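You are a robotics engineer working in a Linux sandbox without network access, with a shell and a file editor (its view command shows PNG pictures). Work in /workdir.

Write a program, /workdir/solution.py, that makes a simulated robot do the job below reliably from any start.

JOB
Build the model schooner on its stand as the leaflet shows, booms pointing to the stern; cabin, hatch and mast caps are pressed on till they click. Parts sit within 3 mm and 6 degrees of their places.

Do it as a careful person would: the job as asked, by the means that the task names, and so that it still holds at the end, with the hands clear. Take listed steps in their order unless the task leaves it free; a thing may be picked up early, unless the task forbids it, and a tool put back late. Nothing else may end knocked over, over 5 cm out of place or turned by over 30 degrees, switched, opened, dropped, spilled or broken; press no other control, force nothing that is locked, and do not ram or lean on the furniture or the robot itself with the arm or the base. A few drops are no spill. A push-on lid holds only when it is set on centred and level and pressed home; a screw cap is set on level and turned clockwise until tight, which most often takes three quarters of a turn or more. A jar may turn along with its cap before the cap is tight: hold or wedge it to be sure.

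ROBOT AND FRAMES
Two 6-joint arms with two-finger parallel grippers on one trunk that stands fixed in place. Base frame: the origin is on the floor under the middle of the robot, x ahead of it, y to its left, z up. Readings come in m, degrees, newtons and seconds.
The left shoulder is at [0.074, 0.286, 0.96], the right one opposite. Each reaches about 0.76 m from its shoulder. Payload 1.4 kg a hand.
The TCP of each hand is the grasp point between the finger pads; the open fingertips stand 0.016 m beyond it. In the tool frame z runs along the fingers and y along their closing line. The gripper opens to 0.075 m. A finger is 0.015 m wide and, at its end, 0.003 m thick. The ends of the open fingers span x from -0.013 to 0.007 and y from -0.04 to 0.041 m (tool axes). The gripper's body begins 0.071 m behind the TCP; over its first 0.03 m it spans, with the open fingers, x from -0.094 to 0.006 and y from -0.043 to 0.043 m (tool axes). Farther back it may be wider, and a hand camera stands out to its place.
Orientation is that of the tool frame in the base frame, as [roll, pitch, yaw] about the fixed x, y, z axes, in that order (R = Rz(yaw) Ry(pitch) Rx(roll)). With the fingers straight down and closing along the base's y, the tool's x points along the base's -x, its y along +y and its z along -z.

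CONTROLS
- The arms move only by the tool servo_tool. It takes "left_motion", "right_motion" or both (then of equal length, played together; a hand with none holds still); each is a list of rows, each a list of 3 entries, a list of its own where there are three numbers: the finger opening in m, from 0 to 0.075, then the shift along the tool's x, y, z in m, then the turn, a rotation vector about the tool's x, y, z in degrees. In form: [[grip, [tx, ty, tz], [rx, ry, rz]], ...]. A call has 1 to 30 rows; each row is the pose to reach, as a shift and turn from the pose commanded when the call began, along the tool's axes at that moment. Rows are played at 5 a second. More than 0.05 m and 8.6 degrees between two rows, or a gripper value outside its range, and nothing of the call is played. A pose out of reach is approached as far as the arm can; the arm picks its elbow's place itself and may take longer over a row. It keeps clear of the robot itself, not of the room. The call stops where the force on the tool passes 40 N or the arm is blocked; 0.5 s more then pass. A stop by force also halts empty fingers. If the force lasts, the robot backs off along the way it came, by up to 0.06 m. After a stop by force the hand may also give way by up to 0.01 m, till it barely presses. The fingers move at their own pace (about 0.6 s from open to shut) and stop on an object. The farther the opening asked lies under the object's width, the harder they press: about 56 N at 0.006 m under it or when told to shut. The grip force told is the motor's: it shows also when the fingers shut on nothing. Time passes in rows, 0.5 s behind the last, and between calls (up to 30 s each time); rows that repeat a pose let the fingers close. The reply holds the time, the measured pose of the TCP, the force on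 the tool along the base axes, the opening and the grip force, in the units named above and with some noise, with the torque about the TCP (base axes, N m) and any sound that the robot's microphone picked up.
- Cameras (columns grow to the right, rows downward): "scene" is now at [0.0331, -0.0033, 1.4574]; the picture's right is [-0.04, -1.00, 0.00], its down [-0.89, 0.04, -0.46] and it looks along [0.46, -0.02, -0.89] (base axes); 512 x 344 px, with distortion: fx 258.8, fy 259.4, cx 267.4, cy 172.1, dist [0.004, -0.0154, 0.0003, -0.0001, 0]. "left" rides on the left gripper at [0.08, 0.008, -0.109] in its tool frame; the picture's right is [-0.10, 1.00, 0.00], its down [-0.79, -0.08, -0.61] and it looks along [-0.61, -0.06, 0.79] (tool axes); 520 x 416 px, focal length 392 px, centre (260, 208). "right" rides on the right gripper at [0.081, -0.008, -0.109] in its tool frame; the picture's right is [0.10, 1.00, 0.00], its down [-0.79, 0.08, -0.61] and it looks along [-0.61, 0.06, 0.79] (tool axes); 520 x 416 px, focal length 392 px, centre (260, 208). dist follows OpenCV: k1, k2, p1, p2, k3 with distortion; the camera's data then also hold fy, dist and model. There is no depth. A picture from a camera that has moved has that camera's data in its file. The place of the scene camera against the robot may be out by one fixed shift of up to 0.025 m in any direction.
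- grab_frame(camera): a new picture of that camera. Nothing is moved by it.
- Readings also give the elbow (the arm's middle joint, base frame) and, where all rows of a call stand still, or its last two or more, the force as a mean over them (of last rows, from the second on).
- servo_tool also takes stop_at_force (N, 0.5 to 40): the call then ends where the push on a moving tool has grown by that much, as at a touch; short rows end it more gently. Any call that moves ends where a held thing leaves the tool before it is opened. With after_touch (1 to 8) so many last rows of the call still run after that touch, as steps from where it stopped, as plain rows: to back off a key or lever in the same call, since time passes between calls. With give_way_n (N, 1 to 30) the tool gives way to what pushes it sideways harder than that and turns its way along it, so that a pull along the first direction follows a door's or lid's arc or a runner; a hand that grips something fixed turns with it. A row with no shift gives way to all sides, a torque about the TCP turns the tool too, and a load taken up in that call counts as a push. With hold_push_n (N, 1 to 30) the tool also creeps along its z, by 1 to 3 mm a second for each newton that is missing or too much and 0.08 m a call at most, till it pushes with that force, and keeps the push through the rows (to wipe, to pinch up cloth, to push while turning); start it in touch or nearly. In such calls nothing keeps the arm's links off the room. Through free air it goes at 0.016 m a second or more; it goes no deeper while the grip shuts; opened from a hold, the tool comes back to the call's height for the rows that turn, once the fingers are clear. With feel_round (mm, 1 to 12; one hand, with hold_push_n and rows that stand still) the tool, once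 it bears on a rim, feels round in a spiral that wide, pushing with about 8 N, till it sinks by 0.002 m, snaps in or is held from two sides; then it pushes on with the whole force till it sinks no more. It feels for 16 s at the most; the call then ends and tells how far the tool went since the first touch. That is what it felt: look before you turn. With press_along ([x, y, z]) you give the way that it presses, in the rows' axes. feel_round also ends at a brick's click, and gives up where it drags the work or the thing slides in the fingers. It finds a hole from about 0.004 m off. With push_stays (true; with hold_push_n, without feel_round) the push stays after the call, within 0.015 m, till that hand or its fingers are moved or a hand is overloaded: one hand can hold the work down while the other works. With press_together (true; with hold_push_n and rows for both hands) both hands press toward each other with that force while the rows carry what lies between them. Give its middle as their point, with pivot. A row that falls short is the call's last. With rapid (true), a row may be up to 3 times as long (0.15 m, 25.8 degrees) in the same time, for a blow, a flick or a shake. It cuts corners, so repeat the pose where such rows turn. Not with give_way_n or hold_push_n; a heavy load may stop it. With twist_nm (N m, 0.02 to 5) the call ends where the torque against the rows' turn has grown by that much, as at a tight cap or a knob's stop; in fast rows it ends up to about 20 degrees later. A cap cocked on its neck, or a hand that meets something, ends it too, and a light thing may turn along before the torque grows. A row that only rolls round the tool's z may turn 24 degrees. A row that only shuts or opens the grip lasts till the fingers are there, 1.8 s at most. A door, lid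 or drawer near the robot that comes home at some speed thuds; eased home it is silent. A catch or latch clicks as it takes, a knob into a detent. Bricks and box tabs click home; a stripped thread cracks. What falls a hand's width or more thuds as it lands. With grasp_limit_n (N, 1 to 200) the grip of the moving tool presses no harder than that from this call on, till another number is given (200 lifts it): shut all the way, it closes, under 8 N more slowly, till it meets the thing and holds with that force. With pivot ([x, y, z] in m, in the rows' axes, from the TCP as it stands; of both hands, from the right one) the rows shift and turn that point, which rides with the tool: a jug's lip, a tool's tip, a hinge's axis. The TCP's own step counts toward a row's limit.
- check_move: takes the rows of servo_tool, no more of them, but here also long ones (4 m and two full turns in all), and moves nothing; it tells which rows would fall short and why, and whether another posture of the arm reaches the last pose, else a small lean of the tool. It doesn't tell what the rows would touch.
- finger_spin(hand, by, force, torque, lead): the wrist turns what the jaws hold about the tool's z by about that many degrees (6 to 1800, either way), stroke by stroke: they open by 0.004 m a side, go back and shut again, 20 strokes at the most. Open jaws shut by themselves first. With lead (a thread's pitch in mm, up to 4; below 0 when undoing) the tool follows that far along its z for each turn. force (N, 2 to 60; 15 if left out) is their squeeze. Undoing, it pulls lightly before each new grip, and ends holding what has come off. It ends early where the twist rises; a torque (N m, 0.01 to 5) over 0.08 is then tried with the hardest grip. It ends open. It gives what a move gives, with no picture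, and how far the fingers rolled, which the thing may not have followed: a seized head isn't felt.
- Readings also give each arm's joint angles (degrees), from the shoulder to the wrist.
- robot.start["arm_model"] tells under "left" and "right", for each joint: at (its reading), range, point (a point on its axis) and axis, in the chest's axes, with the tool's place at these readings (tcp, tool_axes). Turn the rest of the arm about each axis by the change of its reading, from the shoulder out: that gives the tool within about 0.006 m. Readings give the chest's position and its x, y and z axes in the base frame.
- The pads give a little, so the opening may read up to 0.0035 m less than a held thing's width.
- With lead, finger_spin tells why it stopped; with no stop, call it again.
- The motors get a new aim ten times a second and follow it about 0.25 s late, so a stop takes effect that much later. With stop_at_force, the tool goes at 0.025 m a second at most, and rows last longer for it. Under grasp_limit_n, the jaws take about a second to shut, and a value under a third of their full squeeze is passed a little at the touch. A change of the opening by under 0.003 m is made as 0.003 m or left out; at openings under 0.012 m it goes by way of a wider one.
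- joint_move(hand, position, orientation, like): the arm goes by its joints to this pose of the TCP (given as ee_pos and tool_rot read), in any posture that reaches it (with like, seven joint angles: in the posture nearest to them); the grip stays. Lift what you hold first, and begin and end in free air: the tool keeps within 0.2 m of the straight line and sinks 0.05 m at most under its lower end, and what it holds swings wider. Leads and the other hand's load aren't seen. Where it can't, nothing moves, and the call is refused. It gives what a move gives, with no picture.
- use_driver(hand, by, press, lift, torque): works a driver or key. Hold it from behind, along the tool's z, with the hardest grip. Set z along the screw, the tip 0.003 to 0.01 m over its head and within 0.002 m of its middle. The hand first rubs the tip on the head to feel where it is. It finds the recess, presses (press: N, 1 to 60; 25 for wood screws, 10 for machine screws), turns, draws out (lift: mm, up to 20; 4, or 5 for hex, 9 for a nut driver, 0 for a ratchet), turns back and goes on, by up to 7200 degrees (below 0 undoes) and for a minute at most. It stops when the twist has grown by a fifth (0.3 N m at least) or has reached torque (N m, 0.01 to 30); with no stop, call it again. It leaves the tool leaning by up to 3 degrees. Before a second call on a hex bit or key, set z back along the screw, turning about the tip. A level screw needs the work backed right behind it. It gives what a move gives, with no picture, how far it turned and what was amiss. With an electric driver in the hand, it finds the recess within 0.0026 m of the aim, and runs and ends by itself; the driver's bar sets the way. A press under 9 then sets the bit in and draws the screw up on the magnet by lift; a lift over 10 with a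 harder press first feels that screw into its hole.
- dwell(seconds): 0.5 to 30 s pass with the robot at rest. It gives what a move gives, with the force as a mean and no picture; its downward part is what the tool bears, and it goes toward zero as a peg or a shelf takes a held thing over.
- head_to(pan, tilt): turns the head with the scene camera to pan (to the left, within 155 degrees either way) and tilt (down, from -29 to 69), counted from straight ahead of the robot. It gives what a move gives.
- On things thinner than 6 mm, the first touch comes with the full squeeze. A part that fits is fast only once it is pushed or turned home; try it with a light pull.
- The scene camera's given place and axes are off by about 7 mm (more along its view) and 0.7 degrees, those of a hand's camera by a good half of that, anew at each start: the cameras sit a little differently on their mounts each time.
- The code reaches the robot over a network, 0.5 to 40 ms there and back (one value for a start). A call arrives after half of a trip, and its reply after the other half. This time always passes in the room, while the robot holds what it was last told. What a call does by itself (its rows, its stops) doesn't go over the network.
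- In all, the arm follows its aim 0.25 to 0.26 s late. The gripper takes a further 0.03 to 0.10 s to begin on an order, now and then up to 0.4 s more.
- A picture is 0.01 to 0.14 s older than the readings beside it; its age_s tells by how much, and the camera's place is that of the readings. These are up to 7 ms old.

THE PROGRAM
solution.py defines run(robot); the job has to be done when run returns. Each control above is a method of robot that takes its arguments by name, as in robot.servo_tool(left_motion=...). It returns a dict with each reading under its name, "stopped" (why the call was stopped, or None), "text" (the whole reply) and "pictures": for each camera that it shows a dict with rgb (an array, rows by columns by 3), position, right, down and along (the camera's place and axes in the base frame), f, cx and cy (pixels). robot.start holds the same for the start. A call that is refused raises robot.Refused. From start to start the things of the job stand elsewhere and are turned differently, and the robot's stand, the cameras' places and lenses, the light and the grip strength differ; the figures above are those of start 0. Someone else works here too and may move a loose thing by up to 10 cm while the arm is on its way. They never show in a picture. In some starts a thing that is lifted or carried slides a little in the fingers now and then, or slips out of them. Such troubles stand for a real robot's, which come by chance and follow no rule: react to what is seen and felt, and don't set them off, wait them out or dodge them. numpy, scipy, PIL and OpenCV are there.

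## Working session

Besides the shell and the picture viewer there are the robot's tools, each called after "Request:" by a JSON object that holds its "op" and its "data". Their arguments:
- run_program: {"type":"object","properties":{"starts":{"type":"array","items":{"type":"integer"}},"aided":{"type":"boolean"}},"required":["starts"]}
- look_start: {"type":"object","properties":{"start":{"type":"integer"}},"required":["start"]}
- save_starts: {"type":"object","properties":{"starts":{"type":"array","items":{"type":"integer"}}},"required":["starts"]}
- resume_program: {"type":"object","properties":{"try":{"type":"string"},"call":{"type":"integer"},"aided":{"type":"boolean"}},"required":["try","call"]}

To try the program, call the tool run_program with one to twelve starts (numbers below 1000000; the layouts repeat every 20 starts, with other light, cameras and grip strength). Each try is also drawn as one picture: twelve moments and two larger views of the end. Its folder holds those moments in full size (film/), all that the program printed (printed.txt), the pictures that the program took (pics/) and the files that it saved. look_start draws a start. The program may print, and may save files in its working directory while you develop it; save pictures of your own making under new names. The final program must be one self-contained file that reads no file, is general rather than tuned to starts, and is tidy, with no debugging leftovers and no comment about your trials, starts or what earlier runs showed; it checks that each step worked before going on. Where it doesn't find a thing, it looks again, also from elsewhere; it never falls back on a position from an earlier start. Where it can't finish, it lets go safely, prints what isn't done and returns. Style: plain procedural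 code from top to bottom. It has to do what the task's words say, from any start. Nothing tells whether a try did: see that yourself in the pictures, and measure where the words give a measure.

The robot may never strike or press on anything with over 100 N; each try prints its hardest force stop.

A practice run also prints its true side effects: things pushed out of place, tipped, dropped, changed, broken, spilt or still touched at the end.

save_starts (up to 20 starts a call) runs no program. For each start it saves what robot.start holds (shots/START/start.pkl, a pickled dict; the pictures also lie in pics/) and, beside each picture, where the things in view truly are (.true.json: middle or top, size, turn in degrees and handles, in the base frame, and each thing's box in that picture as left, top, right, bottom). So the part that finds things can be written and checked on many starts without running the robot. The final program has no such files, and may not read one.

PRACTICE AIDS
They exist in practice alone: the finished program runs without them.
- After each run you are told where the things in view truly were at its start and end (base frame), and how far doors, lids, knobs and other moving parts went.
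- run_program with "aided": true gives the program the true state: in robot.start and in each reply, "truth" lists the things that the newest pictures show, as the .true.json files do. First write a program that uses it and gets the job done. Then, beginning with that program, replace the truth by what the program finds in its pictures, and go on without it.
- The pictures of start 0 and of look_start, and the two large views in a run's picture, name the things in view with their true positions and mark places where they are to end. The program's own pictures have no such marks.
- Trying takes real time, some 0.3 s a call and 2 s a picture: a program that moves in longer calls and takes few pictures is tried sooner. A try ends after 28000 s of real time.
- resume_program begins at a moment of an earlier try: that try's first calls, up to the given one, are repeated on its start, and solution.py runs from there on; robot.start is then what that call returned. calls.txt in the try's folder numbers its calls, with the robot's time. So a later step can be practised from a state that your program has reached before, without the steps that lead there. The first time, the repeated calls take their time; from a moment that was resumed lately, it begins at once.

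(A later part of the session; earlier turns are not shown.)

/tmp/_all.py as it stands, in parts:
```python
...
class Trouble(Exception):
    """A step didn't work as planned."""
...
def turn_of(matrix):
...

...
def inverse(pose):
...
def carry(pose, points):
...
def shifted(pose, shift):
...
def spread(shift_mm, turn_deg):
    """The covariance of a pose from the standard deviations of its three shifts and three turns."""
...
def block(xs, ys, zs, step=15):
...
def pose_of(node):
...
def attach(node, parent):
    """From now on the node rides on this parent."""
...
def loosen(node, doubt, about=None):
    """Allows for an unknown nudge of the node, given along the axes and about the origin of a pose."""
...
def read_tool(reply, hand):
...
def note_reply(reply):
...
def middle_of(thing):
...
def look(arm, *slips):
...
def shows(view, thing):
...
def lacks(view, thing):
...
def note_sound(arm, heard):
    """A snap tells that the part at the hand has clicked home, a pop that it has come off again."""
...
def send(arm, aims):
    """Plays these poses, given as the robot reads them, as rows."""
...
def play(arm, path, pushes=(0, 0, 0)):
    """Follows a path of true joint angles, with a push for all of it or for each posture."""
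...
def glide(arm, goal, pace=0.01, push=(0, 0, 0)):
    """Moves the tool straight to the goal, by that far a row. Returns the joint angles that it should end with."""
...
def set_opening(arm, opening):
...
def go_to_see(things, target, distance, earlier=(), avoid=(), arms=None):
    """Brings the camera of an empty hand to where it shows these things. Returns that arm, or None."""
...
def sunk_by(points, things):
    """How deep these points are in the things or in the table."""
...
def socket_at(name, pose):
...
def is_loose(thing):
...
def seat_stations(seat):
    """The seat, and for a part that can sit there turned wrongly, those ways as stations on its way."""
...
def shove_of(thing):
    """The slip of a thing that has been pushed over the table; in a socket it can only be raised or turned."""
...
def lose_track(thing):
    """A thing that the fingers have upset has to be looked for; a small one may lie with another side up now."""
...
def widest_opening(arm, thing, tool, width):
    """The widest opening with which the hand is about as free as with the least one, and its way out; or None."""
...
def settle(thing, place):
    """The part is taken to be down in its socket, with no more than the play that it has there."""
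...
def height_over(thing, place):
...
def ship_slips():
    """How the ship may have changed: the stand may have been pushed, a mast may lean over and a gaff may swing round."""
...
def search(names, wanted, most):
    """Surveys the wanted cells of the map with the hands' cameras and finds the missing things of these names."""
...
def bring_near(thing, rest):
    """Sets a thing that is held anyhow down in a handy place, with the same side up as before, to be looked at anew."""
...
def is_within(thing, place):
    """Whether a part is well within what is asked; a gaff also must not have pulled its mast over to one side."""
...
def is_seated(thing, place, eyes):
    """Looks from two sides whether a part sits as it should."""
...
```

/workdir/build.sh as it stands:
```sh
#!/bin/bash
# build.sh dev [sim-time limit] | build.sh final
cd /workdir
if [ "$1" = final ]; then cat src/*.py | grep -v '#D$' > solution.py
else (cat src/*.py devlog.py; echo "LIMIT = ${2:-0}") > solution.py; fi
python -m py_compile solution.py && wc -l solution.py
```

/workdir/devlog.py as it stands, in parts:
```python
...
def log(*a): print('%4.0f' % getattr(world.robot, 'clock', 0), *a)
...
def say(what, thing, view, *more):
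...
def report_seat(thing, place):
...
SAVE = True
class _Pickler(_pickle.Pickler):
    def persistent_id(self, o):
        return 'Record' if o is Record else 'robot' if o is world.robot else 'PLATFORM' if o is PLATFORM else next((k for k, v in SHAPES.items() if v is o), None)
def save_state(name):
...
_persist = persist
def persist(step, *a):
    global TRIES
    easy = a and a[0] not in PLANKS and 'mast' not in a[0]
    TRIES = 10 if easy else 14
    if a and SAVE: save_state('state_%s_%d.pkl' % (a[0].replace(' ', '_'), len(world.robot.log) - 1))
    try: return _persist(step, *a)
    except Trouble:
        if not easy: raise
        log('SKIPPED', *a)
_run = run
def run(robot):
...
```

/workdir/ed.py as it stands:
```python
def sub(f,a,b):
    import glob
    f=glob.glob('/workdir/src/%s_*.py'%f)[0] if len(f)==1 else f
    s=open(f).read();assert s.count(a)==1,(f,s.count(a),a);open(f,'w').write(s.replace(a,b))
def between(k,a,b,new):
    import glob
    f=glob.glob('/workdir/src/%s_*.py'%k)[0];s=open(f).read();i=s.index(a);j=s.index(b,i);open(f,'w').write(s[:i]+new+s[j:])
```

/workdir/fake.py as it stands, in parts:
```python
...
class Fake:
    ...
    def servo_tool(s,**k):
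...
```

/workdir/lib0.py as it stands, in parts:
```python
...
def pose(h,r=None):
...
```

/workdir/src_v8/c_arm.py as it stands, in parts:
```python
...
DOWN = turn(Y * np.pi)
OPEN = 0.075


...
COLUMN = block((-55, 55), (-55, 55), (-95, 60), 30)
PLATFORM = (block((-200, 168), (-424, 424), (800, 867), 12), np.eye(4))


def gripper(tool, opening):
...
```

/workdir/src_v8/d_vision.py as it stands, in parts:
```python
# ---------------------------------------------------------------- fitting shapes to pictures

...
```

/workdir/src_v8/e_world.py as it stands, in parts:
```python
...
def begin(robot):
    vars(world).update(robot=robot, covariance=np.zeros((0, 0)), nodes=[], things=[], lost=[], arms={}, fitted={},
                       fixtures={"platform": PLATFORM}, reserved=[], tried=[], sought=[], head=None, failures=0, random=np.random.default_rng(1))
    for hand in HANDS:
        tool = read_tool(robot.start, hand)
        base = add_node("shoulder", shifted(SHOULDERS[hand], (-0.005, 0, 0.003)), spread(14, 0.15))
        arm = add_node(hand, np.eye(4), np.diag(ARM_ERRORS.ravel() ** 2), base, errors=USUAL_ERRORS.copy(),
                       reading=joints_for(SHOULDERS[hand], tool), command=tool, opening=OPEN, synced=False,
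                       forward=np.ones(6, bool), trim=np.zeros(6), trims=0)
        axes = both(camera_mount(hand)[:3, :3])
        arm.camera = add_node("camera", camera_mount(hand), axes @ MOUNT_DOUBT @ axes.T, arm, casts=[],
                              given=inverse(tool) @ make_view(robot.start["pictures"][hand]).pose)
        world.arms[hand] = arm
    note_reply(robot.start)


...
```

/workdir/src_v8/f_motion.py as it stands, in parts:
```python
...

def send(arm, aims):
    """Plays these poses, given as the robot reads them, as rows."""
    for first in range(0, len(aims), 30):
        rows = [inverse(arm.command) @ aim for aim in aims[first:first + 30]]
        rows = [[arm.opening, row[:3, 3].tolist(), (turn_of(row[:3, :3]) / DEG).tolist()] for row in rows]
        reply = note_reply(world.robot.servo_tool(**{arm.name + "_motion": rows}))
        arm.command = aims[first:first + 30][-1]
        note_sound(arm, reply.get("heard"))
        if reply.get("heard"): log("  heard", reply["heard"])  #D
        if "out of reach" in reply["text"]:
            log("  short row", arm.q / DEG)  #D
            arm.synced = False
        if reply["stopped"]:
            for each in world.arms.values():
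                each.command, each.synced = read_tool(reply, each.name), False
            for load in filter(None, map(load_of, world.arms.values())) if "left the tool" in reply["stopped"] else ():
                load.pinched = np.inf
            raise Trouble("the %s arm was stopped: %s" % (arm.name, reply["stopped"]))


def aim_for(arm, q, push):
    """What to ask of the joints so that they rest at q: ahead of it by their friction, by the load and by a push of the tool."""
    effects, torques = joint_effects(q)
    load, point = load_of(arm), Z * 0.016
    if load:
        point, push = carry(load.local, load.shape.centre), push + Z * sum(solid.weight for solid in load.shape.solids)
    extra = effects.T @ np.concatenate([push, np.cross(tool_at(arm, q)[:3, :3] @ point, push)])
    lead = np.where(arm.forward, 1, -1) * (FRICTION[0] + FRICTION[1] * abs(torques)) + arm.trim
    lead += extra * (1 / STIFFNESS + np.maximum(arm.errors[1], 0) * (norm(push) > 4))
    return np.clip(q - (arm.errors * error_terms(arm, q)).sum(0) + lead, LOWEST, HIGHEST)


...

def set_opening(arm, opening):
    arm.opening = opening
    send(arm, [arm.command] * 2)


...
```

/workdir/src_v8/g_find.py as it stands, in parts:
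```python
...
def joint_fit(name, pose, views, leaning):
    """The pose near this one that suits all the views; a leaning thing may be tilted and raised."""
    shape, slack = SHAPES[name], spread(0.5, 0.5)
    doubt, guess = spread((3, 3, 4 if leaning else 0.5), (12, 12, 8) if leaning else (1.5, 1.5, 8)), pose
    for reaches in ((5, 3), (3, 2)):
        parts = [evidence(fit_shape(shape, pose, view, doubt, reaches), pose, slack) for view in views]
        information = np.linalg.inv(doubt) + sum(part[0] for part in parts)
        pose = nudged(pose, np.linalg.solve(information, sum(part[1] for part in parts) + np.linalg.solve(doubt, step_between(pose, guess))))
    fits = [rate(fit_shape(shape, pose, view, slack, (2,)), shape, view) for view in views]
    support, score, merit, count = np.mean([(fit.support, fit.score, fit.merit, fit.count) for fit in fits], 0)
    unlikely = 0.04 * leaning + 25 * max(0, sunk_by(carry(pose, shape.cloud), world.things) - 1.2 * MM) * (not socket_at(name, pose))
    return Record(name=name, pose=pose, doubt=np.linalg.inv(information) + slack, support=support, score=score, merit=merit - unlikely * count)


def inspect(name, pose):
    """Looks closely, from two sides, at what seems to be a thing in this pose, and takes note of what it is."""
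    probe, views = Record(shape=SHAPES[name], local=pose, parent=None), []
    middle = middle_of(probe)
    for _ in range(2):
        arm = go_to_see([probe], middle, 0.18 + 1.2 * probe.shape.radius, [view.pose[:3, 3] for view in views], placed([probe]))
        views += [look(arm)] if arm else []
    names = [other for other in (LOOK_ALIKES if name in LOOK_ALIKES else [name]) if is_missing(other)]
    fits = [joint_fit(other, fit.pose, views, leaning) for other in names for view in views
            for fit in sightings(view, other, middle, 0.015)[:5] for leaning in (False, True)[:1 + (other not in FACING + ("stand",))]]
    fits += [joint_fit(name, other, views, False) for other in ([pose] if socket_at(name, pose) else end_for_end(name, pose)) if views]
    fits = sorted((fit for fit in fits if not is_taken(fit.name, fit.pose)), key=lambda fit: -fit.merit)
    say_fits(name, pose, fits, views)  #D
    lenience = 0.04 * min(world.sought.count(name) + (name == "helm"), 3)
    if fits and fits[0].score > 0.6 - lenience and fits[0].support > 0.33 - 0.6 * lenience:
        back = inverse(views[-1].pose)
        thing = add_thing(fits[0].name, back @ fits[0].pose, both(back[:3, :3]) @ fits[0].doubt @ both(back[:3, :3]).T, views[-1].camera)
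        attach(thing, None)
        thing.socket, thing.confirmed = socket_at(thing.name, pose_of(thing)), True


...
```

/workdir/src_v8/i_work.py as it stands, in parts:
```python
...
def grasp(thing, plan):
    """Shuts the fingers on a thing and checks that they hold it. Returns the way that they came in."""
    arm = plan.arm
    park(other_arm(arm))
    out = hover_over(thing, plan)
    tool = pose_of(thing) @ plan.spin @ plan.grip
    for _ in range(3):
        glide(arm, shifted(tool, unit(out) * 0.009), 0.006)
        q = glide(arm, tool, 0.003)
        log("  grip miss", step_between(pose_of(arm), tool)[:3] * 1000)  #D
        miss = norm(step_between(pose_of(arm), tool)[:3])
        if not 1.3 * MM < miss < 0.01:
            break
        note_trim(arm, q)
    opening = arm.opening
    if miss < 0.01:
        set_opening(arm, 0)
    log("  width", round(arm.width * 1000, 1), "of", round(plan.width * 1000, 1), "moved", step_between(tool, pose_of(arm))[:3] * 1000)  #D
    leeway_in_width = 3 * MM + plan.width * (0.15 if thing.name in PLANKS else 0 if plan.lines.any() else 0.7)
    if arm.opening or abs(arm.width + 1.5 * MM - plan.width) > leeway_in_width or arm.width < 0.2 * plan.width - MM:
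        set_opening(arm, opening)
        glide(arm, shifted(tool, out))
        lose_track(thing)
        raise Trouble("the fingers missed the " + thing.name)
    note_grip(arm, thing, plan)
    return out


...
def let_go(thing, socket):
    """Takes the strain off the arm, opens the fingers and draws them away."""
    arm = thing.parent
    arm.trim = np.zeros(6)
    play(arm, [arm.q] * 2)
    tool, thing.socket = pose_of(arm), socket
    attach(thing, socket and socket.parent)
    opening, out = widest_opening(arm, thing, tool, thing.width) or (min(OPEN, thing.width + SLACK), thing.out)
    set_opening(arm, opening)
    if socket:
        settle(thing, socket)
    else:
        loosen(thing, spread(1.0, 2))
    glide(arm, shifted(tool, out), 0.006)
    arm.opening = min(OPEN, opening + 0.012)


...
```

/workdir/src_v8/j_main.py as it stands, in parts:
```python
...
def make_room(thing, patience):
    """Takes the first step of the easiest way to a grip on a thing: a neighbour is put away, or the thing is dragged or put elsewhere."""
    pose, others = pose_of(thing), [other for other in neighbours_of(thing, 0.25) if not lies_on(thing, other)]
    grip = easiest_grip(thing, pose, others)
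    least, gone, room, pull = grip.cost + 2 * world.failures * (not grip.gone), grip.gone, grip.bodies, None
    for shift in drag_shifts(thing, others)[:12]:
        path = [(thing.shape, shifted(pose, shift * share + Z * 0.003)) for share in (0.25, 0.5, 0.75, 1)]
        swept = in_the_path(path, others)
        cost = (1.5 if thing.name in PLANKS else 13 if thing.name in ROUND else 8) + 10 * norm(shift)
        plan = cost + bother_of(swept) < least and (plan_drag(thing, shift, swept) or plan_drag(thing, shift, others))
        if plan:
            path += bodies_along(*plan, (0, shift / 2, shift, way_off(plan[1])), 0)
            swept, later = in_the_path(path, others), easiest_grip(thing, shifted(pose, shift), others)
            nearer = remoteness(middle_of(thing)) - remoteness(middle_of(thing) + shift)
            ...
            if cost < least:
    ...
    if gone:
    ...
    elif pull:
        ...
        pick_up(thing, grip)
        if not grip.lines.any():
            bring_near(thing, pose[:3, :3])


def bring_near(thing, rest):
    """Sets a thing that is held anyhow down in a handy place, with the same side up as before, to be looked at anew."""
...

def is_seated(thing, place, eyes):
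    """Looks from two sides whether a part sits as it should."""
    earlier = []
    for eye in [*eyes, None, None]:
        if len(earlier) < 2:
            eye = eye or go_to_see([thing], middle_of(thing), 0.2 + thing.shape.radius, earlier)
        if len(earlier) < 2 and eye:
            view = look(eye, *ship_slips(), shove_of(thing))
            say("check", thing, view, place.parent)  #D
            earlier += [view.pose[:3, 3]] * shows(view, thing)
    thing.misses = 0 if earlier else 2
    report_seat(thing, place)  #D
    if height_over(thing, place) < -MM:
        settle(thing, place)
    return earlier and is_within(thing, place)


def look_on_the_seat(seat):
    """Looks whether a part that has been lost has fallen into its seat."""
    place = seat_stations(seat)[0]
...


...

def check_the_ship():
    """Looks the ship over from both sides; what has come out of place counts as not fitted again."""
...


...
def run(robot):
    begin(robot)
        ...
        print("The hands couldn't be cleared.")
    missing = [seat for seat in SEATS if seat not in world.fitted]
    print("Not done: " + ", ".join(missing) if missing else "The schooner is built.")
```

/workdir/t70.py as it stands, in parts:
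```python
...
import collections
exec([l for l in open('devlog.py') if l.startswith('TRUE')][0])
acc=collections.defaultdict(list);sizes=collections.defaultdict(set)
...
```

```bash
cd /workdir && cat > t120.py <<'E'
import glob,re,collections
C=collections.Counter()
for f in sorted(glob.glob('runs/01[789]_*/printed.txt')+glob.glob('runs/020_*/printed.txt')):
    L=open(f).read().split('\n'); cur=[]
    for i,l in enumerate(L):
        m=re.search(r'#\d+ check (.{3,6}?) (BAD |unseen)?(?:(-?[\d.]+)/(-?[\d.]+)/(\d+))?',l)
        m=re.search(r'#\d+ check .*? (unseen|(BAD )?(-?[\d.]+)/(-?[\d.]+)/(\d+))',l)
        if m:
            if m.group(1)=='unseen': cur.append('u')
            elif not m.group(2): cur.append('S%.2f'%float(m.group(4)))
            else: cur.append(('L' if int(m.group(5))>20 and float(m.group(4))<0.3 else 'b')+'%.2f/%s'%(float(m.group(4)),m.group(5)))
        if re.search(r'^ *\d+   seat ',l):
            key=''.join(c[0] for c in cur); C[key]+=1
            if set(key)-set('Su') or 'S' not in key or max(float(c[1:]) for c in cur if c[0]=='S')<0.6: print(f[5:17],cur,l[:110],'|',L[i+1][:50])
            cur=[]
print(C)
E
python t120.py
```

```text
017_start180 ['b0.58/23', 'S0.97', 'S0.77']  578   seat keel [-0.1 -0.  -0.  -0.  -0.   0. ] true [  0.1 -10.7   0.4] yaw -1 tilt 0 |  578 FITTED keel
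017_start181 ['L0.04/41', 'L0.12/40'] 2168   seat cask [0. 0. 0. 0. 0. 0.] true [25.9  4.9  0.1] yaw -95 tilt 0 | 2174   #355 survey n8 bad red pl keel
017_start181 ['b0.36/54', 'S0.87', 'S0.90'] 2694   seat large gaff [-0.   0.7  0.9 -0.8  0.8 -1.9] true [0.1 0.2 2.7] yaw 0 tilt 4 | Trouble: the large gaff doesn't sit as it should
017_start183 ['L0.01/120', 'L0.14/117']  760   seat keel [0. 0. 0. 0. 0. 0.] true [134.4 336.4  -9.5] yaw 135 tilt 118 |  763   #104 survey n5 bad stand yellow
017_start186 ['L0.09/101', 'L0.10/142'] 1881   seat cabin [0. 0. 0. 0. 0. 0.] | 1887   #275 survey n7 bad yellow
017_start188 ['S0.77', 'b0.41/55', 'S0.81'] 1506   seat helm [ 0.7  0.5  0.   0.3  0.9 -0. ] true [ 5.2 -8.6 -0.1] yaw 0 tilt 0 | 1506 FITTED helm
017_start190 ['b0.63/18', 'S0.83', 'S0.96'] 2085   seat small gaff [  0.5   0.2   2.6  -0.5  -1.3 -20.4] true [18.6 -5.   3.2] yaw -20 tilt 3 | Trouble: the small gaff doesn't sit as it should
017_start193 ['b0.30/50', 'S0.74', 'S0.82'] 2975   seat cap [0.3 0.2 2.6 0.6 1.1 6.7] | Trouble: the main cap doesn't sit as it should
018_start214 ['b0.65/67', 'S0.98', 'S0.72'] 1494   seat large gaff [ 0.2  0.   0.1 -0.3  0.  -1. ] true [ 1.2 -1.6  0.8] yaw -1 tilt 3 | 1494 FITTED large gaff
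018_start215 ['L0.18/120', 'L0.24/131'] 2059   seat bowsprit [ 0.8  1.1  1.1  1.1 -1.  -2.9] true [ 51.8 -36.6 -93.6] yaw -128 tilt 90 | 2068   #396 check small  0.62/0.93/175 s1 mast 0.9
018_start215 ['L0.20/229', 'L0.12/237'] 2941   seat jib [ 0.1  0.1  0.4 -0.7 -0.3 -0.8] true [ -42.3   30.3 -140. ] yaw -27 tilt 84 | 2954   #549 confirm jib BAD 0.15/0.17/230 s11 n19 
019_start226 ['L0.27/140', 'L0.14/104'] 1291   seat cabin [0. 0. 0. 0. 0. 0.] true [ -91.4 -229.5  -97.7] yaw -28 tilt 0 | 1295   #219 survey n1
019_start226 ['b0.37/17', 'S0.55', 'S0.67'] 1581   seat helm [ 0.2  0.1  0.1 -0.1  0.3 -0.2] true [ 8.   1.7 -1.1] yaw 0 tilt 0 | 1581 FITTED helm
019_start230 ['S0.54', 'S0.52'] 1808   seat small gaff [ 0.  -0.   0.  -0.1 -0.  -0.1] true [8.7 6.1 0.3] yaw -13 tilt 2 | 1808 FITTED small gaff
019_start238 ['b0.58/95', 'S1.06', 'S0.80'] 1886   seat large gaff [ 0.1 -0.3 -0.1 -1.   0.3 -1.6] true [ 6.1  1.9 -0.4] yaw 0 tilt 3 | 1886 FITTED large gaff
019_start238 ['L0.26/29', 'S0.78', 'S0.84'] 2105   seat cap [ 0.2  0.   0.2  0.1  0.3 -0. ] | 2105 FITTED main cap
020_start241 ['b0.42/28', 'S0.92', 'S0.88']  582   seat keel [-0.1 -0.1 -0.1 -0.  -0.  -0.1] |  582 FITTED keel
020_start241 ['b0.55/74', 'L0.11/159', 'L0.15/158', 'L0.15/178'] 1931   seat small gaff [ 0.   0.   0.  -0.   0.  -0.6] | Trouble: the small gaff doesn't sit as it should
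020_start252 ['L0.27/30', 'S0.41', 'L0.29/47', 'L0.17/49'] 1275   seat helm [ 0.2  0.1  0.2 -0.3  0.3 -0.3] | 1275 FITTED helm
020_start252 ['L0.21/44', 'L0.23/42'] 2097   seat helm [-0.2 -0.1 -2.4  0.   0.   0.9] | 2106   #374 confirm helm BAD 0.05/0.18/61 s2 n8 ba
020_start254 ['b0.36/52', 'L0.22/59'] 2126   seat helm [-0.2  0.5  0.5 -0.4 -0.5 -0.3] | 2131   #386 check cask BAD 0.15/0.14/41 s8 deck 0.
020_start254 ['L0.14/41', 'L0.11/40'] 2140   seat cask [ 0.3  0.2 -0.1  0.3 -0.2  0. ] | 2144   #388 check cask BAD 0.16/0.20/31 s2 deck 0.
020_start254 ['L0.20/31', 'L0.13/40'] 2147   seat cask [ 0.4  0.2 -0.9  0.5 -0.3  0. ] | 2153   #390 check large  0.65/0.97/212 s3 mast 0.8
020_start255 ['S0.95', 'b0.31/84', 'L0.20/114', 'L0.18/127'] 1297   seat bowsprit [-0.1  0.2  0.2 -3.3 -1.6 29.9] | Trouble: the bowsprit doesn't sit as it should
020_start257 ['b0.46/43', 'S1.05', 'S0.85'] 2036   seat cap [ 0.9  0.3  1.1 -0.7  2.6  4.7] | 2036 FITTED main cap
020_start259 ['L0.09/38', 'L0.09/42'] 1902   seat helm [-0.2  0.5  0.3 -0.   0.3  2.4] | 1911   #349 check small  0.63/0.92/172 s3 mast 0.8
Counter({'SS': 799, 'uSS': 15, 'LL': 10, 'bSS': 9, 'SuS': 5, 'SuSS': 1, 'SbS': 1, 'LSS': 1, 'bLLL': 1, 'LSLL': 1, 'bL': 1, 'SbLL': 1})
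```

```bash
cd /workdir && grep -A2 "short row" runs/019_*/printed.txt runs/020_*/printed.txt | cut -c6-170 | head -70; grep -c "hard way" runs/020_*/printed.txt
```

```text
020_start247/printed.txt: 904   short row [-65.2  71.2 -48.2  44.  -38.1   7.1]
020_start247/printed.txt- 906   #142 touch hatch 0.61/0.87/107 s2 n4
020_start247/printed.txt- 914   touched [ 0.6 -2.1  3.5]

020_start254/printed.txt:1654   short row [-93.4 -20.8   7.7  67.   31.2 -94.1]
020_start254/printed.txt-Trouble: the left arm didn't get where it was sent
020_start254/printed.txt-1657 TROUBLE 

020_start254/printed.txt:1659   short row [-94.4 -20.5  17.7  63.6  37.9 -92.9]
020_start254/printed.txt:1660   short row [-101.7  -20.2   22.3   68.7   42.   -98.6]
020_start254/printed.txt-Trouble: the left arm didn't get where it was sent
020_start254/printed.txt-1661 TROUBLE 

020_start254/printed.txt:1665   short row [-97.1 -16.4   2.6  72.4  37.8 -91.8]
020_start254/printed.txt-Trouble: the left arm didn't get where it was sent
020_start254/printed.txt-1666 TROUBLE 

020_start259/printed.txt: 648   short row [ 87.2 -21.   23.8  60.9 -36.4 107. ]
020_start259/printed.txt-Trouble: the right arm didn't get where it was sent
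020_start259/printed.txt- 650 TROUBLE 
runs/020_start241/printed.txt:0
runs/020_start242/printed.txt:1
runs/020_start244/printed.txt:2
runs/020_start247/printed.txt:0
runs/020_start251/printed.txt:0
runs/020_start252/printed.txt:2
runs/020_start254/printed.txt:5
runs/020_start255/printed.txt:0
runs/020_start256/printed.txt:0
runs/020_start257/printed.txt:0
runs/020_start259/printed.txt:1
```

```bash
cd /workdir && python - <<'E'
from ed import *
# neck
sub('c','''PLATFORM = (block((-200, 168), (-424, 424), (800, 867), 12), np.eye(4))
''','''PLATFORM = (block((-200, 168), (-424, 424), (800, 867), 12), np.eye(4))
NECK = (block((-90, 30), (-55, 55), (867, 1550), 30), np.eye(4))
''')
sub('e','''    vars(world).update(robot=robot, covariance=np.zeros((0, 0)), nodes=[], things=[], lost=[], arms={}, fitted={},
                       fixtures={"platform": PLATFORM}, reserved=[], tried=[], sought=[], head=None, failures=0, random=np.random.default_rng(1))''',
'''    vars(world).update(robot=robot, covariance=np.zeros((0, 0)), nodes=[], things=[], lost=[], arms={}, fitted={}, reserved=[], tried=[],
                       sought=[], fixtures={"platform": PLATFORM, "neck": NECK}, head=None, failures=0, random=np.random.default_rng(1))''')
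sub('e','command=tool, opening=OPEN, synced=False,','command=tool, opening=OPEN, squeeze=FULL_SQUEEZE, synced=False,')
sub('c','''OPEN = 0.075
''','''OPEN, FULL_SQUEEZE = 0.075, 200
''')
# send
between('f','def send(arm, aims):','def aim_for','''def send(arm, aims, squeeze=FULL_SQUEEZE):
    """Plays these poses, given as the robot reads them, as rows."""
    for first in range(0, len(aims), 30):
        rows = [inverse(arm.command) @ aim for aim in aims[first:first + 30]]
        rows = [[arm.opening, row[:3, 3].tolist(), (turn_of(row[:3, :3]) / DEG).tolist()] for row in rows]
        limit = {} if squeeze == arm.squeeze else {"grasp_limit_n": squeeze}
        reply = note_reply(world.robot.servo_tool(**{arm.name + "_motion": rows}, **limit))
        arm.command, arm.squeeze = aims[first:first + 30][-1], squeeze
        note_sound(arm, reply.get("heard"))
        if reply.get("heard"): log("  heard", reply["heard"])  #D
        if reply["stopped"]:
            for each in world.arms.values():
                each.command, each.synced = read_tool(reply, each.name), False
            for load in filter(None, map(load_of, world.arms.values())) if "left the tool" in reply["stopped"] else ():
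                load.pinched = np.inf
            raise Trouble("the %s arm was stopped: %s" % (arm.name, reply["stopped"]))
        if "out of reach" in reply["text"]:
            log("  short row", arm.q / DEG)  #D
            arm.synced = False
            if aims[first + 30:]:
                raise Trouble("the %s arm couldn't follow its way" % arm.name)


''')
sub('f','''def set_opening(arm, opening):
    arm.opening = opening
    send(arm, [arm.command] * 2)
''','''def set_opening(arm, opening, squeeze=FULL_SQUEEZE):
    arm.opening = opening
    send(arm, [arm.command] * 2, squeeze)


def open_gently(arm, opening):
    """Eases the squeeze before the fingers open, so that the part doesn't spring from them."""
    for width, squeeze in ((0, 20), (0, 5), (opening, 5)):
        set_opening(arm, width, squeeze)
''')
sub('i','''        set_opening(arm, opening)
        glide(arm, shifted(tool, out))
        lose_track(thing)''','''        if not arm.opening:
            open_gently(arm, opening)
        glide(arm, shifted(tool, out))
        lose_track(thing)''')
sub('i','''    tool, thing.socket = pose_of(arm), socket
    attach(thing, socket and socket.parent)
    opening, out = widest_opening(arm, thing, tool, thing.width) or (min(OPEN, thing.width + SLACK), thing.out)
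    set_opening(arm, opening)
''','''    tool, thing.socket = pose_of(arm), socket
    attach(thing, socket and socket.parent)
    opening, out = widest_opening(arm, thing, tool, thing.width) or (min(OPEN, thing.width + SLACK), thing.out)
    open_gently(arm, opening)
''')
E
grep -n "set_opening\|grasp_limit" src/*.py sim*.py dry*.py 2>/dev/null | grep -v dry_solution; cat dry.sh; grep -h "stopped" runs/01[789]_*/printed.txt runs/020*/printed.txt | cut -c1-200 | sort | uniq -c
```

```text
src/f_motion.py:166:        limit = {} if squeeze == arm.squeeze else {"grasp_limit_n": squeeze}
src/f_motion.py:285:def set_opening(arm, opening, squeeze=FULL_SQUEEZE):
src/f_motion.py:293:        set_opening(arm, width, squeeze)
src/i_work.py:95:        set_opening(arm, 0)
src/i_work.py:442:    set_opening(arm, 0)
#!/bin/bash
# dry.sh N.. : dry runs, two at a time -> v/dry/N.txt
export OMP_NUM_THREADS=1 OPENBLAS_NUM_THREADS=1; mkdir -p /workdir/v/dry; cd /workdir
printf "%s\n" "$@" | xargs -P2 -I{} sh -c 'timeout 1500 python fake.py {} > v/dry/{}.txt 2>&1'
      1 Trouble: the left arm was stopped: stopped in row 1 (left hand): the force on the tool passed its limit at 55 N (the readings are from after the stop); the commanded pose is now the measured one
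      1 Trouble: the left arm was stopped: stopped in row 1 (left hand): the held thing left the tool; the commanded pose is now the measured one
      1 Trouble: the left arm was stopped: stopped in row 15 (left hand): the held thing left the tool; the commanded pose is now the measured one
      7 Trouble: the left arm was stopped: stopped in row 5 (left hand): the held thing left the tool; the commanded pose is now the measured one
      1 Trouble: the left arm was stopped: stopped in row 6 (left hand): the held thing left the tool; the commanded pose is now the measured one
      1 Trouble: the left arm was stopped: stopped in row 7 (left hand): the held thing left the tool; the commanded pose is now the measured one
      1 Trouble: the left arm was stopped: stopped in row 9 (left hand): the held thing left the tool; the commanded pose is now the measured one
      1 Trouble: the right arm was stopped: stopped in row 1 (right hand): the held thing left the tool; the commanded pose is now the measured one
      1 Trouble: the right arm was stopped: stopped in row 15 (right hand): the held thing left the tool; the commanded pose is now the measured one
      1 Trouble: the right arm was stopped: stopped in row 4 (right hand): the held thing left the tool; the commanded pose is now the measured one
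      2 Trouble: the right arm was stopped: stopped in row 5 (right hand): the held thing left the tool; the commanded pose is now the measured one
      1 Trouble: the right arm was stopped: stopped in row 7 (right hand): the held thing left the tool; the commanded pose is now the measured one
```

```bash
cd /workdir && python - <<'E'
from ed import *
between('f','def open_gently','# ------','''def ease_grip(arm):
    """Takes the squeeze off a part by steps, so that it doesn't spring from the fingers when they open."""
    for squeeze in (4 * LIGHT_SQUEEZE, LIGHT_SQUEEZE):
        set_opening(arm, arm.opening, squeeze)


''')
sub('c','OPEN, FULL_SQUEEZE = 0.075, 200','OPEN, LIGHT_SQUEEZE, FULL_SQUEEZE = 0.075, 5, 200')
sub('i','''        if not arm.opening:
            open_gently(arm, opening)
''','''        ease_grip(arm)
        set_opening(arm, opening, LIGHT_SQUEEZE)
''')
sub('i','''    play(arm, [arm.q] * 2)
    tool, thing.socket''','''    play(arm, [arm.q] * 2)
    ease_grip(arm)
    tool, thing.socket''')
sub('i','    open_gently(arm, opening)\n','    set_opening(arm, opening, LIGHT_SQUEEZE)\n')

between('j','def is_seated','def look_on_the_seat','''def is_seated(thing, place, eyes):
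    """Looks from two sides, and from more if they disagree, whether a part sits as it should."""
    earlier, votes = [], 0
    for eye in [*eyes, None, None, None]:
        if abs(votes) < 2:
            eye = eye or go_to_see([thing], middle_of(thing), 0.2 + thing.shape.radius, earlier)
        if abs(votes) < 2 and eye:
            view = look(eye, *ship_slips(), shove_of(thing))
            say("check", thing, view, place.parent)  #D
            earlier.append(view.pose[:3, 3])
            votes += shows(view, thing) - int(lacks(view, thing))
    thing.misses = 0 if votes > 0 else 2
    report_seat(thing, place)  #D
    if height_over(thing, place) < -MM:
        settle(thing, place)
    return votes > 0 and is_within(thing, place)


''')
between('j','def check_the_ship','def persist','''def fittings():
    """The fitted parts that a jolt can throw out or turn, by their seats."""
    return {seat: part for seat, part in world.fitted.items() if part.name not in (*PLANKS, "mast")}


def check_seats(seats):
    """What has come out of place in these seats counts as not fitted again."""
    for seat in seats:
        if seat in world.fitted and not is_seated(world.fitted[seat], seat_stations(seat)[0], []):
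            log("UNFITTED", seat)  #D
            del world.fitted[seat]


def check_the_ship():
    """Looks the ship over from both sides, and closely at each part that doesn't plainly sit as it should."""
    for part in fittings().values():
        loosen(part, spread((0.2, 0.2, 0.7), (0.3, 0.3, 5 if "gaff" in part.name else 1)))
    middle, views = middle_of(world.fitted["deck"]) + Z * 0.05, []
    for arm in world.arms.values():
        if go_to_see([world.fitted[seat] for seat in ("deck", "main mast", "foremast")], middle, 0.34, [view.pose[:3, 3] for view in views], arms=[arm]):
            views.append(look(arm, *ship_slips()))
            say("ship", world.fitted["deck"], views[-1])  #D
    for seat, part in fittings().items():
        if part.name in CLICKING and not part.clicked:
            del world.fitted[seat]
        elif not any(shows(view, part) and view.fits[part].score > 0.6 for view in views) or not is_within(part, seat_stations(seat)[0]):
            check_seats([seat])


''')
sub('j','''        for _ in range(3):
            for seat in SEATS:
                if seat not in world.fitted:
                    persist(fit_part, seat)
            persist(check_the_ship)
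            if len(world.fitted) == len(SEATS):
                break
''','''        for _ in range(2 * len(SEATS)):
            persist(fit_part, open_seats()[0])
            persist(check_seats, [seat for seat, part in fittings().items() if part.misses >= 2])
            if not open_seats():
                persist(check_the_ship)
            if not open_seats():
                break
''')
sub('j','''    missing = [seat for seat in SEATS if seat not in world.fitted]
    print("Not done: " + ", ".join(missing) if missing else "The schooner is built.")''','''    print("Not done: " + ", ".join(open_seats()) if open_seats() else "The schooner is built.")''')
sub('j','''def fittings():''','''def open_seats():
    return [seat for seat in SEATS if seat not in world.fitted]


def fittings():''')
sub('j','''        if not grip.lines.any():
            bring_near(thing, pose[:3, :3])
''','''        if not grip.lines.any():
            bring_near(thing, pose[:3, :3])
    elif is_loose(thing):
        lose_track(thing)
''')
sub('g','''    unlikely = 0.04 * leaning + 25 * max(0, sunk_by(carry(pose, shape.cloud), world.things) - 1.2 * MM) * (not socket_at(name, pose))
''','''    sunk = 0 if socket_at(name, pose) else sunk_by(carry(pose, shape.cloud), world.things)
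    unlikely = 0.04 * leaning + 25 * max(0, sunk - 1.2 * MM) + 100 * max(0, sunk - 5 * MM)
''')
sub('g','''    if fits and fits[0].score > 0.6 - lenience and fits[0].support > 0.33 - 0.6 * lenience:''','''    if fits and fits[0].score > 0.6 - lenience and fits[0].support > 0.33 - 0.6 * lenience and fits[0].merit > 8 - 25 * lenience:''')
s=open('devlog.py').read()
i=s.index('def persist(step, *a):');j=s.index('_run = run')
s=s[:i]+'''def persist(step, *a):
    if step is fit_part and SAVE: save_state('state_%s_%d.pkl' % (a[0].replace(' ', '_'), len(world.robot.log) - 1))
    return _persist(step, *a)
'''+s[j:]
open('devlog.py','w').write(s)
E
sed -n '/^def rate/,/^def /p' src/d_vision.py; grep -h "inspect" runs/01[6789]_*/printed.txt runs/020*/printed.txt | python -c "
import sys,re,collections
D=collections.defaultdict(list)
for l in sys.stdin:
    m=re.search(r'#\d+ ([a-z ]+) (-?[\d.]+)/(-?[\d.]+)/(-?\d+)',l)
    if m and float(m.group(3))>0.5 and float(m.group(2))>0.27: D[m.group(1)].append((int(m.group(4)),float(m.group(3))))
for k,v in D.items(): print(k,len(v),sorted(v)[:9])
"
```

```text
def rate(fit, shape, view):
    """Gives a fit a score for how well its edges and colours suit the view, and a merit for how much of it they explain."""
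    pixels, colours = visible_skin(shape, fit.pose, view)
    coloured = sum(colour_share(pixels_at(view.image, pixels[colours == colour][None]), colour).sum() for colour in set(colours))
    fit.score = fit.support * fit.count / (fit.count + 4) + 0.4 * coloured / max(len(pixels), 1)
    fit.merit = (fit.support - 0.25) * fit.count + 0.3 * (coloured - 0.4 * len(pixels))
    return fit


large gaff 57 [(52, 0.72), (60, 0.74), (70, 0.85), (71, 0.84), (71, 0.86), (72, 0.88), (79, 0.84), (79, 0.91), (80, 0.86)]
cabin 57 [(15, 0.61), (19, 0.55), (24, 0.6), (47, 0.79), (50, 0.81), (54, 0.82), (56, 0.85), (57, 0.89), (60, 0.92)]
hatch 59 [(28, 0.77), (28, 0.83), (31, 0.83), (32, 0.8), (35, 0.79), (35, 0.89), (35, 0.93), (37, 0.86), (37, 0.89)]
bowsprit 62 [(14, 0.65), (29, 0.77), (48, 1.06), (54, 0.94), (56, 0.89), (60, 1.13), (60, 1.13), (61, 0.96), (63, 0.87)]
cap 114 [(5, 0.62), (5, 0.71), (7, 0.56), (9, 0.57), (24, 0.93), (24, 0.96), (24, 0.97), (25, 0.95), (25, 0.96)]
cask 126 [(3, 0.63), (3, 0.65), (6, 0.55), (7, 0.52), (9, 0.55), (10, 0.52), (10, 0.6), (10, 0.63), (10, 0.64)]
helm 86 [(8, 0.51), (8, 0.52), (9, 0.55), (9, 0.59), (11, 0.6), (11, 0.6), (12, 0.58), (13, 0.58), (13, 0.61)]
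blue plank 3 [(113, 1.08), (119, 1.11), (123, 1.14)]
yellow plank 9 [(21, 0.68), (47, 0.91), (82, 0.98), (83, 0.96), (100, 1.12), (103, 1.1), (107, 1.16), (110, 1.16), (112, 1.18)]
keel 25 [(18, 0.61), (23, 0.67), (26, 0.74), (31, 0.8), (33, 0.75), (34, 0.75), (38, 0.77), (42, 0.91), (44, 0.8)]
mast 1 [(99, 1.19)]
small gaff 4 [(16, 0.61), (20, 0.61), (27, 0.89), (88, 0.97)]
red plank 4 [(77, 1.04), (88, 1.07), (96, 1.15), (101, 1.17)]
deck 5 [(93, 0.9), (94, 0.83), (98, 0.78), (114, 0.93), (135, 1.06)]
white plank 17 [(34, 0.71), (42, 0.74), (75, 0.94), (78, 1.03), (80, 1.03), (86, 1.07), (88, 1.05), (96, 1.15), (97, 1.15)]
tray 5 [(60, 0.71), (72, 0.76), (92, 0.85), (96, 0.83), (97, 0.85)]
stand 5 [(117, 0.85), (122, 0.89), (139, 0.93), (142, 0.9), (143, 0.91)]
jib 1 [(102, 0.94)]
leaflet 1 [(47, 0.79)]
```

```bash
cd /workdir && grep -c "room .* inf" runs/01[6789]_*/printed.txt runs/020*/printed.txt | grep -v ':0'; grep -n "def servo_tool" -A12 fake.py | head -40; cat ds.sh; ./build.sh dev 0; cp solution.py dry_solution.py; time FAST=1 ./dry.sh 0 3 5 6 8 9; ./ds.sh 0 3 5 6 8 9
```

```text
runs/016_start160/printed.txt:4
runs/016_start164/printed.txt:10
runs/016_start170/printed.txt:14
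runs/016_start171/printed.txt:6
runs/016_start175/printed.txt:6
runs/017_start184/printed.txt:9
runs/017_start187/printed.txt:6
runs/017_start190/printed.txt:9
runs/017_start193/printed.txt:1
runs/019_start233/printed.txt:8
runs/020_start254/printed.txt:57
14:    def servo_tool(s,**k):
15-        for h in HANDS:
16-            if h+'_motion' in k:
17-                last=np.eye(4)
18-                for w,t,r in k[h+'_motion']:
19-                    T=frame(t,turn(np.radians(r)));d=step_between(last,T);last=T;s.t+=.2
20-                    assert norm(d[:3])<.05 and norm(d[3:])<np.radians(8.6),d
21-                s.T[h]=s.T[h]@T;s.w[h]=max(w,s.hold-.001)
22-        return s.reply()
23-    def joint_move(s,hand,position,orientation): s.T[hand]=frame(position,Rotation.from_euler('xyz',orientation,degrees=True).as_matrix());return s.reply()
24-    def head_to(s,**k):return s.reply()
25-def true_pose(t):
26-    k=TRUE[t['name']];sh=SHAPES[k];R=turn(Z*t['yaw']*DEG);ti=t['tilt']
for n in "$@"; do echo "$n: $(grep -c legs v/dry/$n.txt) moves $(grep -c Trouble v/dry/$n.txt) troubles $(grep -h 'FAILED\|CRASH' v/dry/$n.txt | head -1| cut -c1-60) $(grep -h END v/dry/$n.txt | awk '{printf "%d s cpu %d fitted %d",$3,$11,$13}')"; done
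3154 solution.py
0: 28 moves 2 troubles  1012 s cpu 74 fitted 19
3: 25 moves 1 troubles  931 s cpu 52 fitted 19
5: 22 moves 1 troubles  815 s cpu 41 fitted 19
6: 23 moves 2 troubles  870 s cpu 42 fitted 19
8: 28 moves 1 troubles  1008 s cpu 63 fitted 19
9: 33 moves 3 troubles  1208 s cpu 86 fitted 19
real	3m24.178s
user	5m52.075s
sys	0m6.615s
```

```bash
cd /workdir && ./build.sh final && python - <<'E'
import ast,re,collections
s=open('solution.py').read(); t=ast.parse(s)
names=collections.Counter(n.id for n in ast.walk(t) if isinstance(n,ast.Name) and isinstance(n.ctx,ast.Load))
tops=[]
for n in t.body:
    if isinstance(n,(ast.FunctionDef,ast.ClassDef)): tops.append(n.name)
    elif isinstance(n,ast.Assign): tops+=[x.id for tg in n.targets for x in ast.walk(tg) if isinstance(x,ast.Name) and isinstance(x.ctx,ast.Store)]
    elif isinstance(n,(ast.Import,ast.ImportFrom)): tops+=[(a.asname or a.name) for a in n.names]
print('unused top',[n for n in tops if not names[n]]); print('dups',[n for n,c in collections.Counter(tops).items() if c>1])
import builtins
for f in [n for n in t.body if isinstance(n,ast.FunctionDef)]:
    st={x.id for x in ast.walk(f) if isinstance(x,ast.Name) and isinstance(x.ctx,ast.Store)}|{a.arg for x in ast.walk(f) if isinstance(x,ast.arguments) for a in x.args+x.kwonlyargs+[y for y in (x.vararg,x.kwarg) if y]}|{x.name for x in ast.walk(f) if isinstance(x,(ast.FunctionDef,ast.ExceptHandler)) and x is not f and x.name}
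    ld={x.id for x in ast.walk(f) if isinstance(x,ast.Name) and isinstance(x.ctx,ast.Load)}
    if st-ld-{'_'}: print('unused local',f.name,st-ld-{'_'})
    und=ld-st-set(tops)-set(dir(builtins))
    if und: print('UNDEFINED',f.name,und)
attrs_st={n.attr for n in ast.walk(t) if isinstance(n,ast.Attribute) and isinstance(n.ctx,ast.Store)}|{k.arg for n in ast.walk(t) if isinstance(n,ast.Call) and getattr(n.func,'id','') in('Record','add_node') for k in n.keywords}
attrs_ld={n.attr for n in ast.walk(t) if isinstance(n,ast.Attribute) and isinstance(n.ctx,ast.Load)}
print('unused attrs',attrs_st-attrs_ld)
print(collections.Counter(len(l)//10*10 for l in s.split('\n') if len(l)>119))
print(re.findall(r'#.*',s))
E
sed -n 1,60p src/a_geom.py
```

```text
3032 solution.py
unused top []
dups []
unused local plan_route {'cost'}
unused local bring_over {'view'}
unused local watch {'place'}
unused local transfer {'view'}
unused attrs {None, 'marks', 'rgb'}
Counter({120: 87, 130: 64, 140: 16, 150: 3, 160: 1})
['# newtons per cubic millimetre', '# ---------------------------------------------------------------- poses', '# ---------------------------------------------------------------- shapes, given in mm', '# ---------------------------------------------------------------- the kit, in mm; x points to the bow', '# underside and top as (stern, length, beam), thickness, colour, holes', '# the ways a part lies on a flat top besides upright, as roll and pitch in degrees', '# part, what it sits on, where on that, how far it slides on or in, and the step of the leaflet', '# ---------------------------------------------------------------- the arms', '# newton metres per radian', '# how far a joint trails its aim, in degrees', '# and how much more for each newton metre that it bears', '# ----------------------------------------------------------------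 fitting shapes to pictures', '# logarithms of red over green, of green over blue and of the brightness; how much the saturation varies', '# ---------------------------------------------------------------- what is known: one Kalman filter over all poses', '# joint offsets in degrees', '# flex in degrees per newton metre', '# backlash', '# a rest that drifts with the posture', '# ---------------------------------------------------------------- looking', '# ---------------------------------------------------------------- moving', '# up and back', '# ---------------------------------------------------------------- choosing where to look from', '# ---------------------------------------------------------------- finding things', "# ---------------------------------------------------------------- planning grips and the stations on a part's way", '# closing axis, width, middle and half sizes of the gripped patch, cost;', "# for some also the range of the fingers' slant, and whether only the pads' slanting heels touch", '# ---------------------------------------------------------------- picking up and putting down', '# ---------------------------------------------------------------- fitting', '# ---------------------------------------------------------------- keeping track of things', '# ---------------------------------------------------------------- making room', '# ---------------------------------------------------------------- the job']
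"""Builds the model schooner on its stand with a two-armed robot."""
import itertools
import math
import re

import cv2
import numpy as np
from scipy.linalg import block_diag
from scipy.spatial import ConvexHull
from scipy.spatial.transform import Rotation

MM = 0.001
DEG = np.pi / 180
X, Y, Z = np.eye(3)
ORIGIN = np.eye(4)
WEIGHT_OF_WOOD = 6e-6  # newtons per cubic millimetre


class Record:
    """Named values that belong together."""

    def __init__(self, **values):
        vars(self).update(values)


class Trouble(Exception):
    """A step didn't work as planned."""


class NoRoute(Trouble):
    """No grip gets a part from where it is to where it should go."""


# ---------------------------------------------------------------- poses

def turn(vector):
    return cv2.Rodrigues(np.asarray(vector, float))[0]


def turn_of(matrix):
    sine = np.array([matrix[2, 1] - matrix[1, 2], matrix[0, 2] - matrix[2, 0], matrix[1, 0] - matrix[0, 1]]) / 2
    size, cosine = norm(sine), (np.trace(matrix) - 1) / 2
    if cosine < -0.9:
        return Rotation.from_matrix(matrix).as_rotvec()
    return sine * (np.arctan2(size, cosine) / size if size > 1e-12 else 1)


def frame(place=(0, 0, 0), axes=None):
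    pose = ORIGIN.copy()
    pose[:3, 3] = place
    if axes is not None:
        pose[:3, :3] = axes
    return pose


def inverse(pose):
    return frame(-pose[:3, :3].T @ pose[:3, 3], pose[:3, :3].T)


def carry(pose, points):
```

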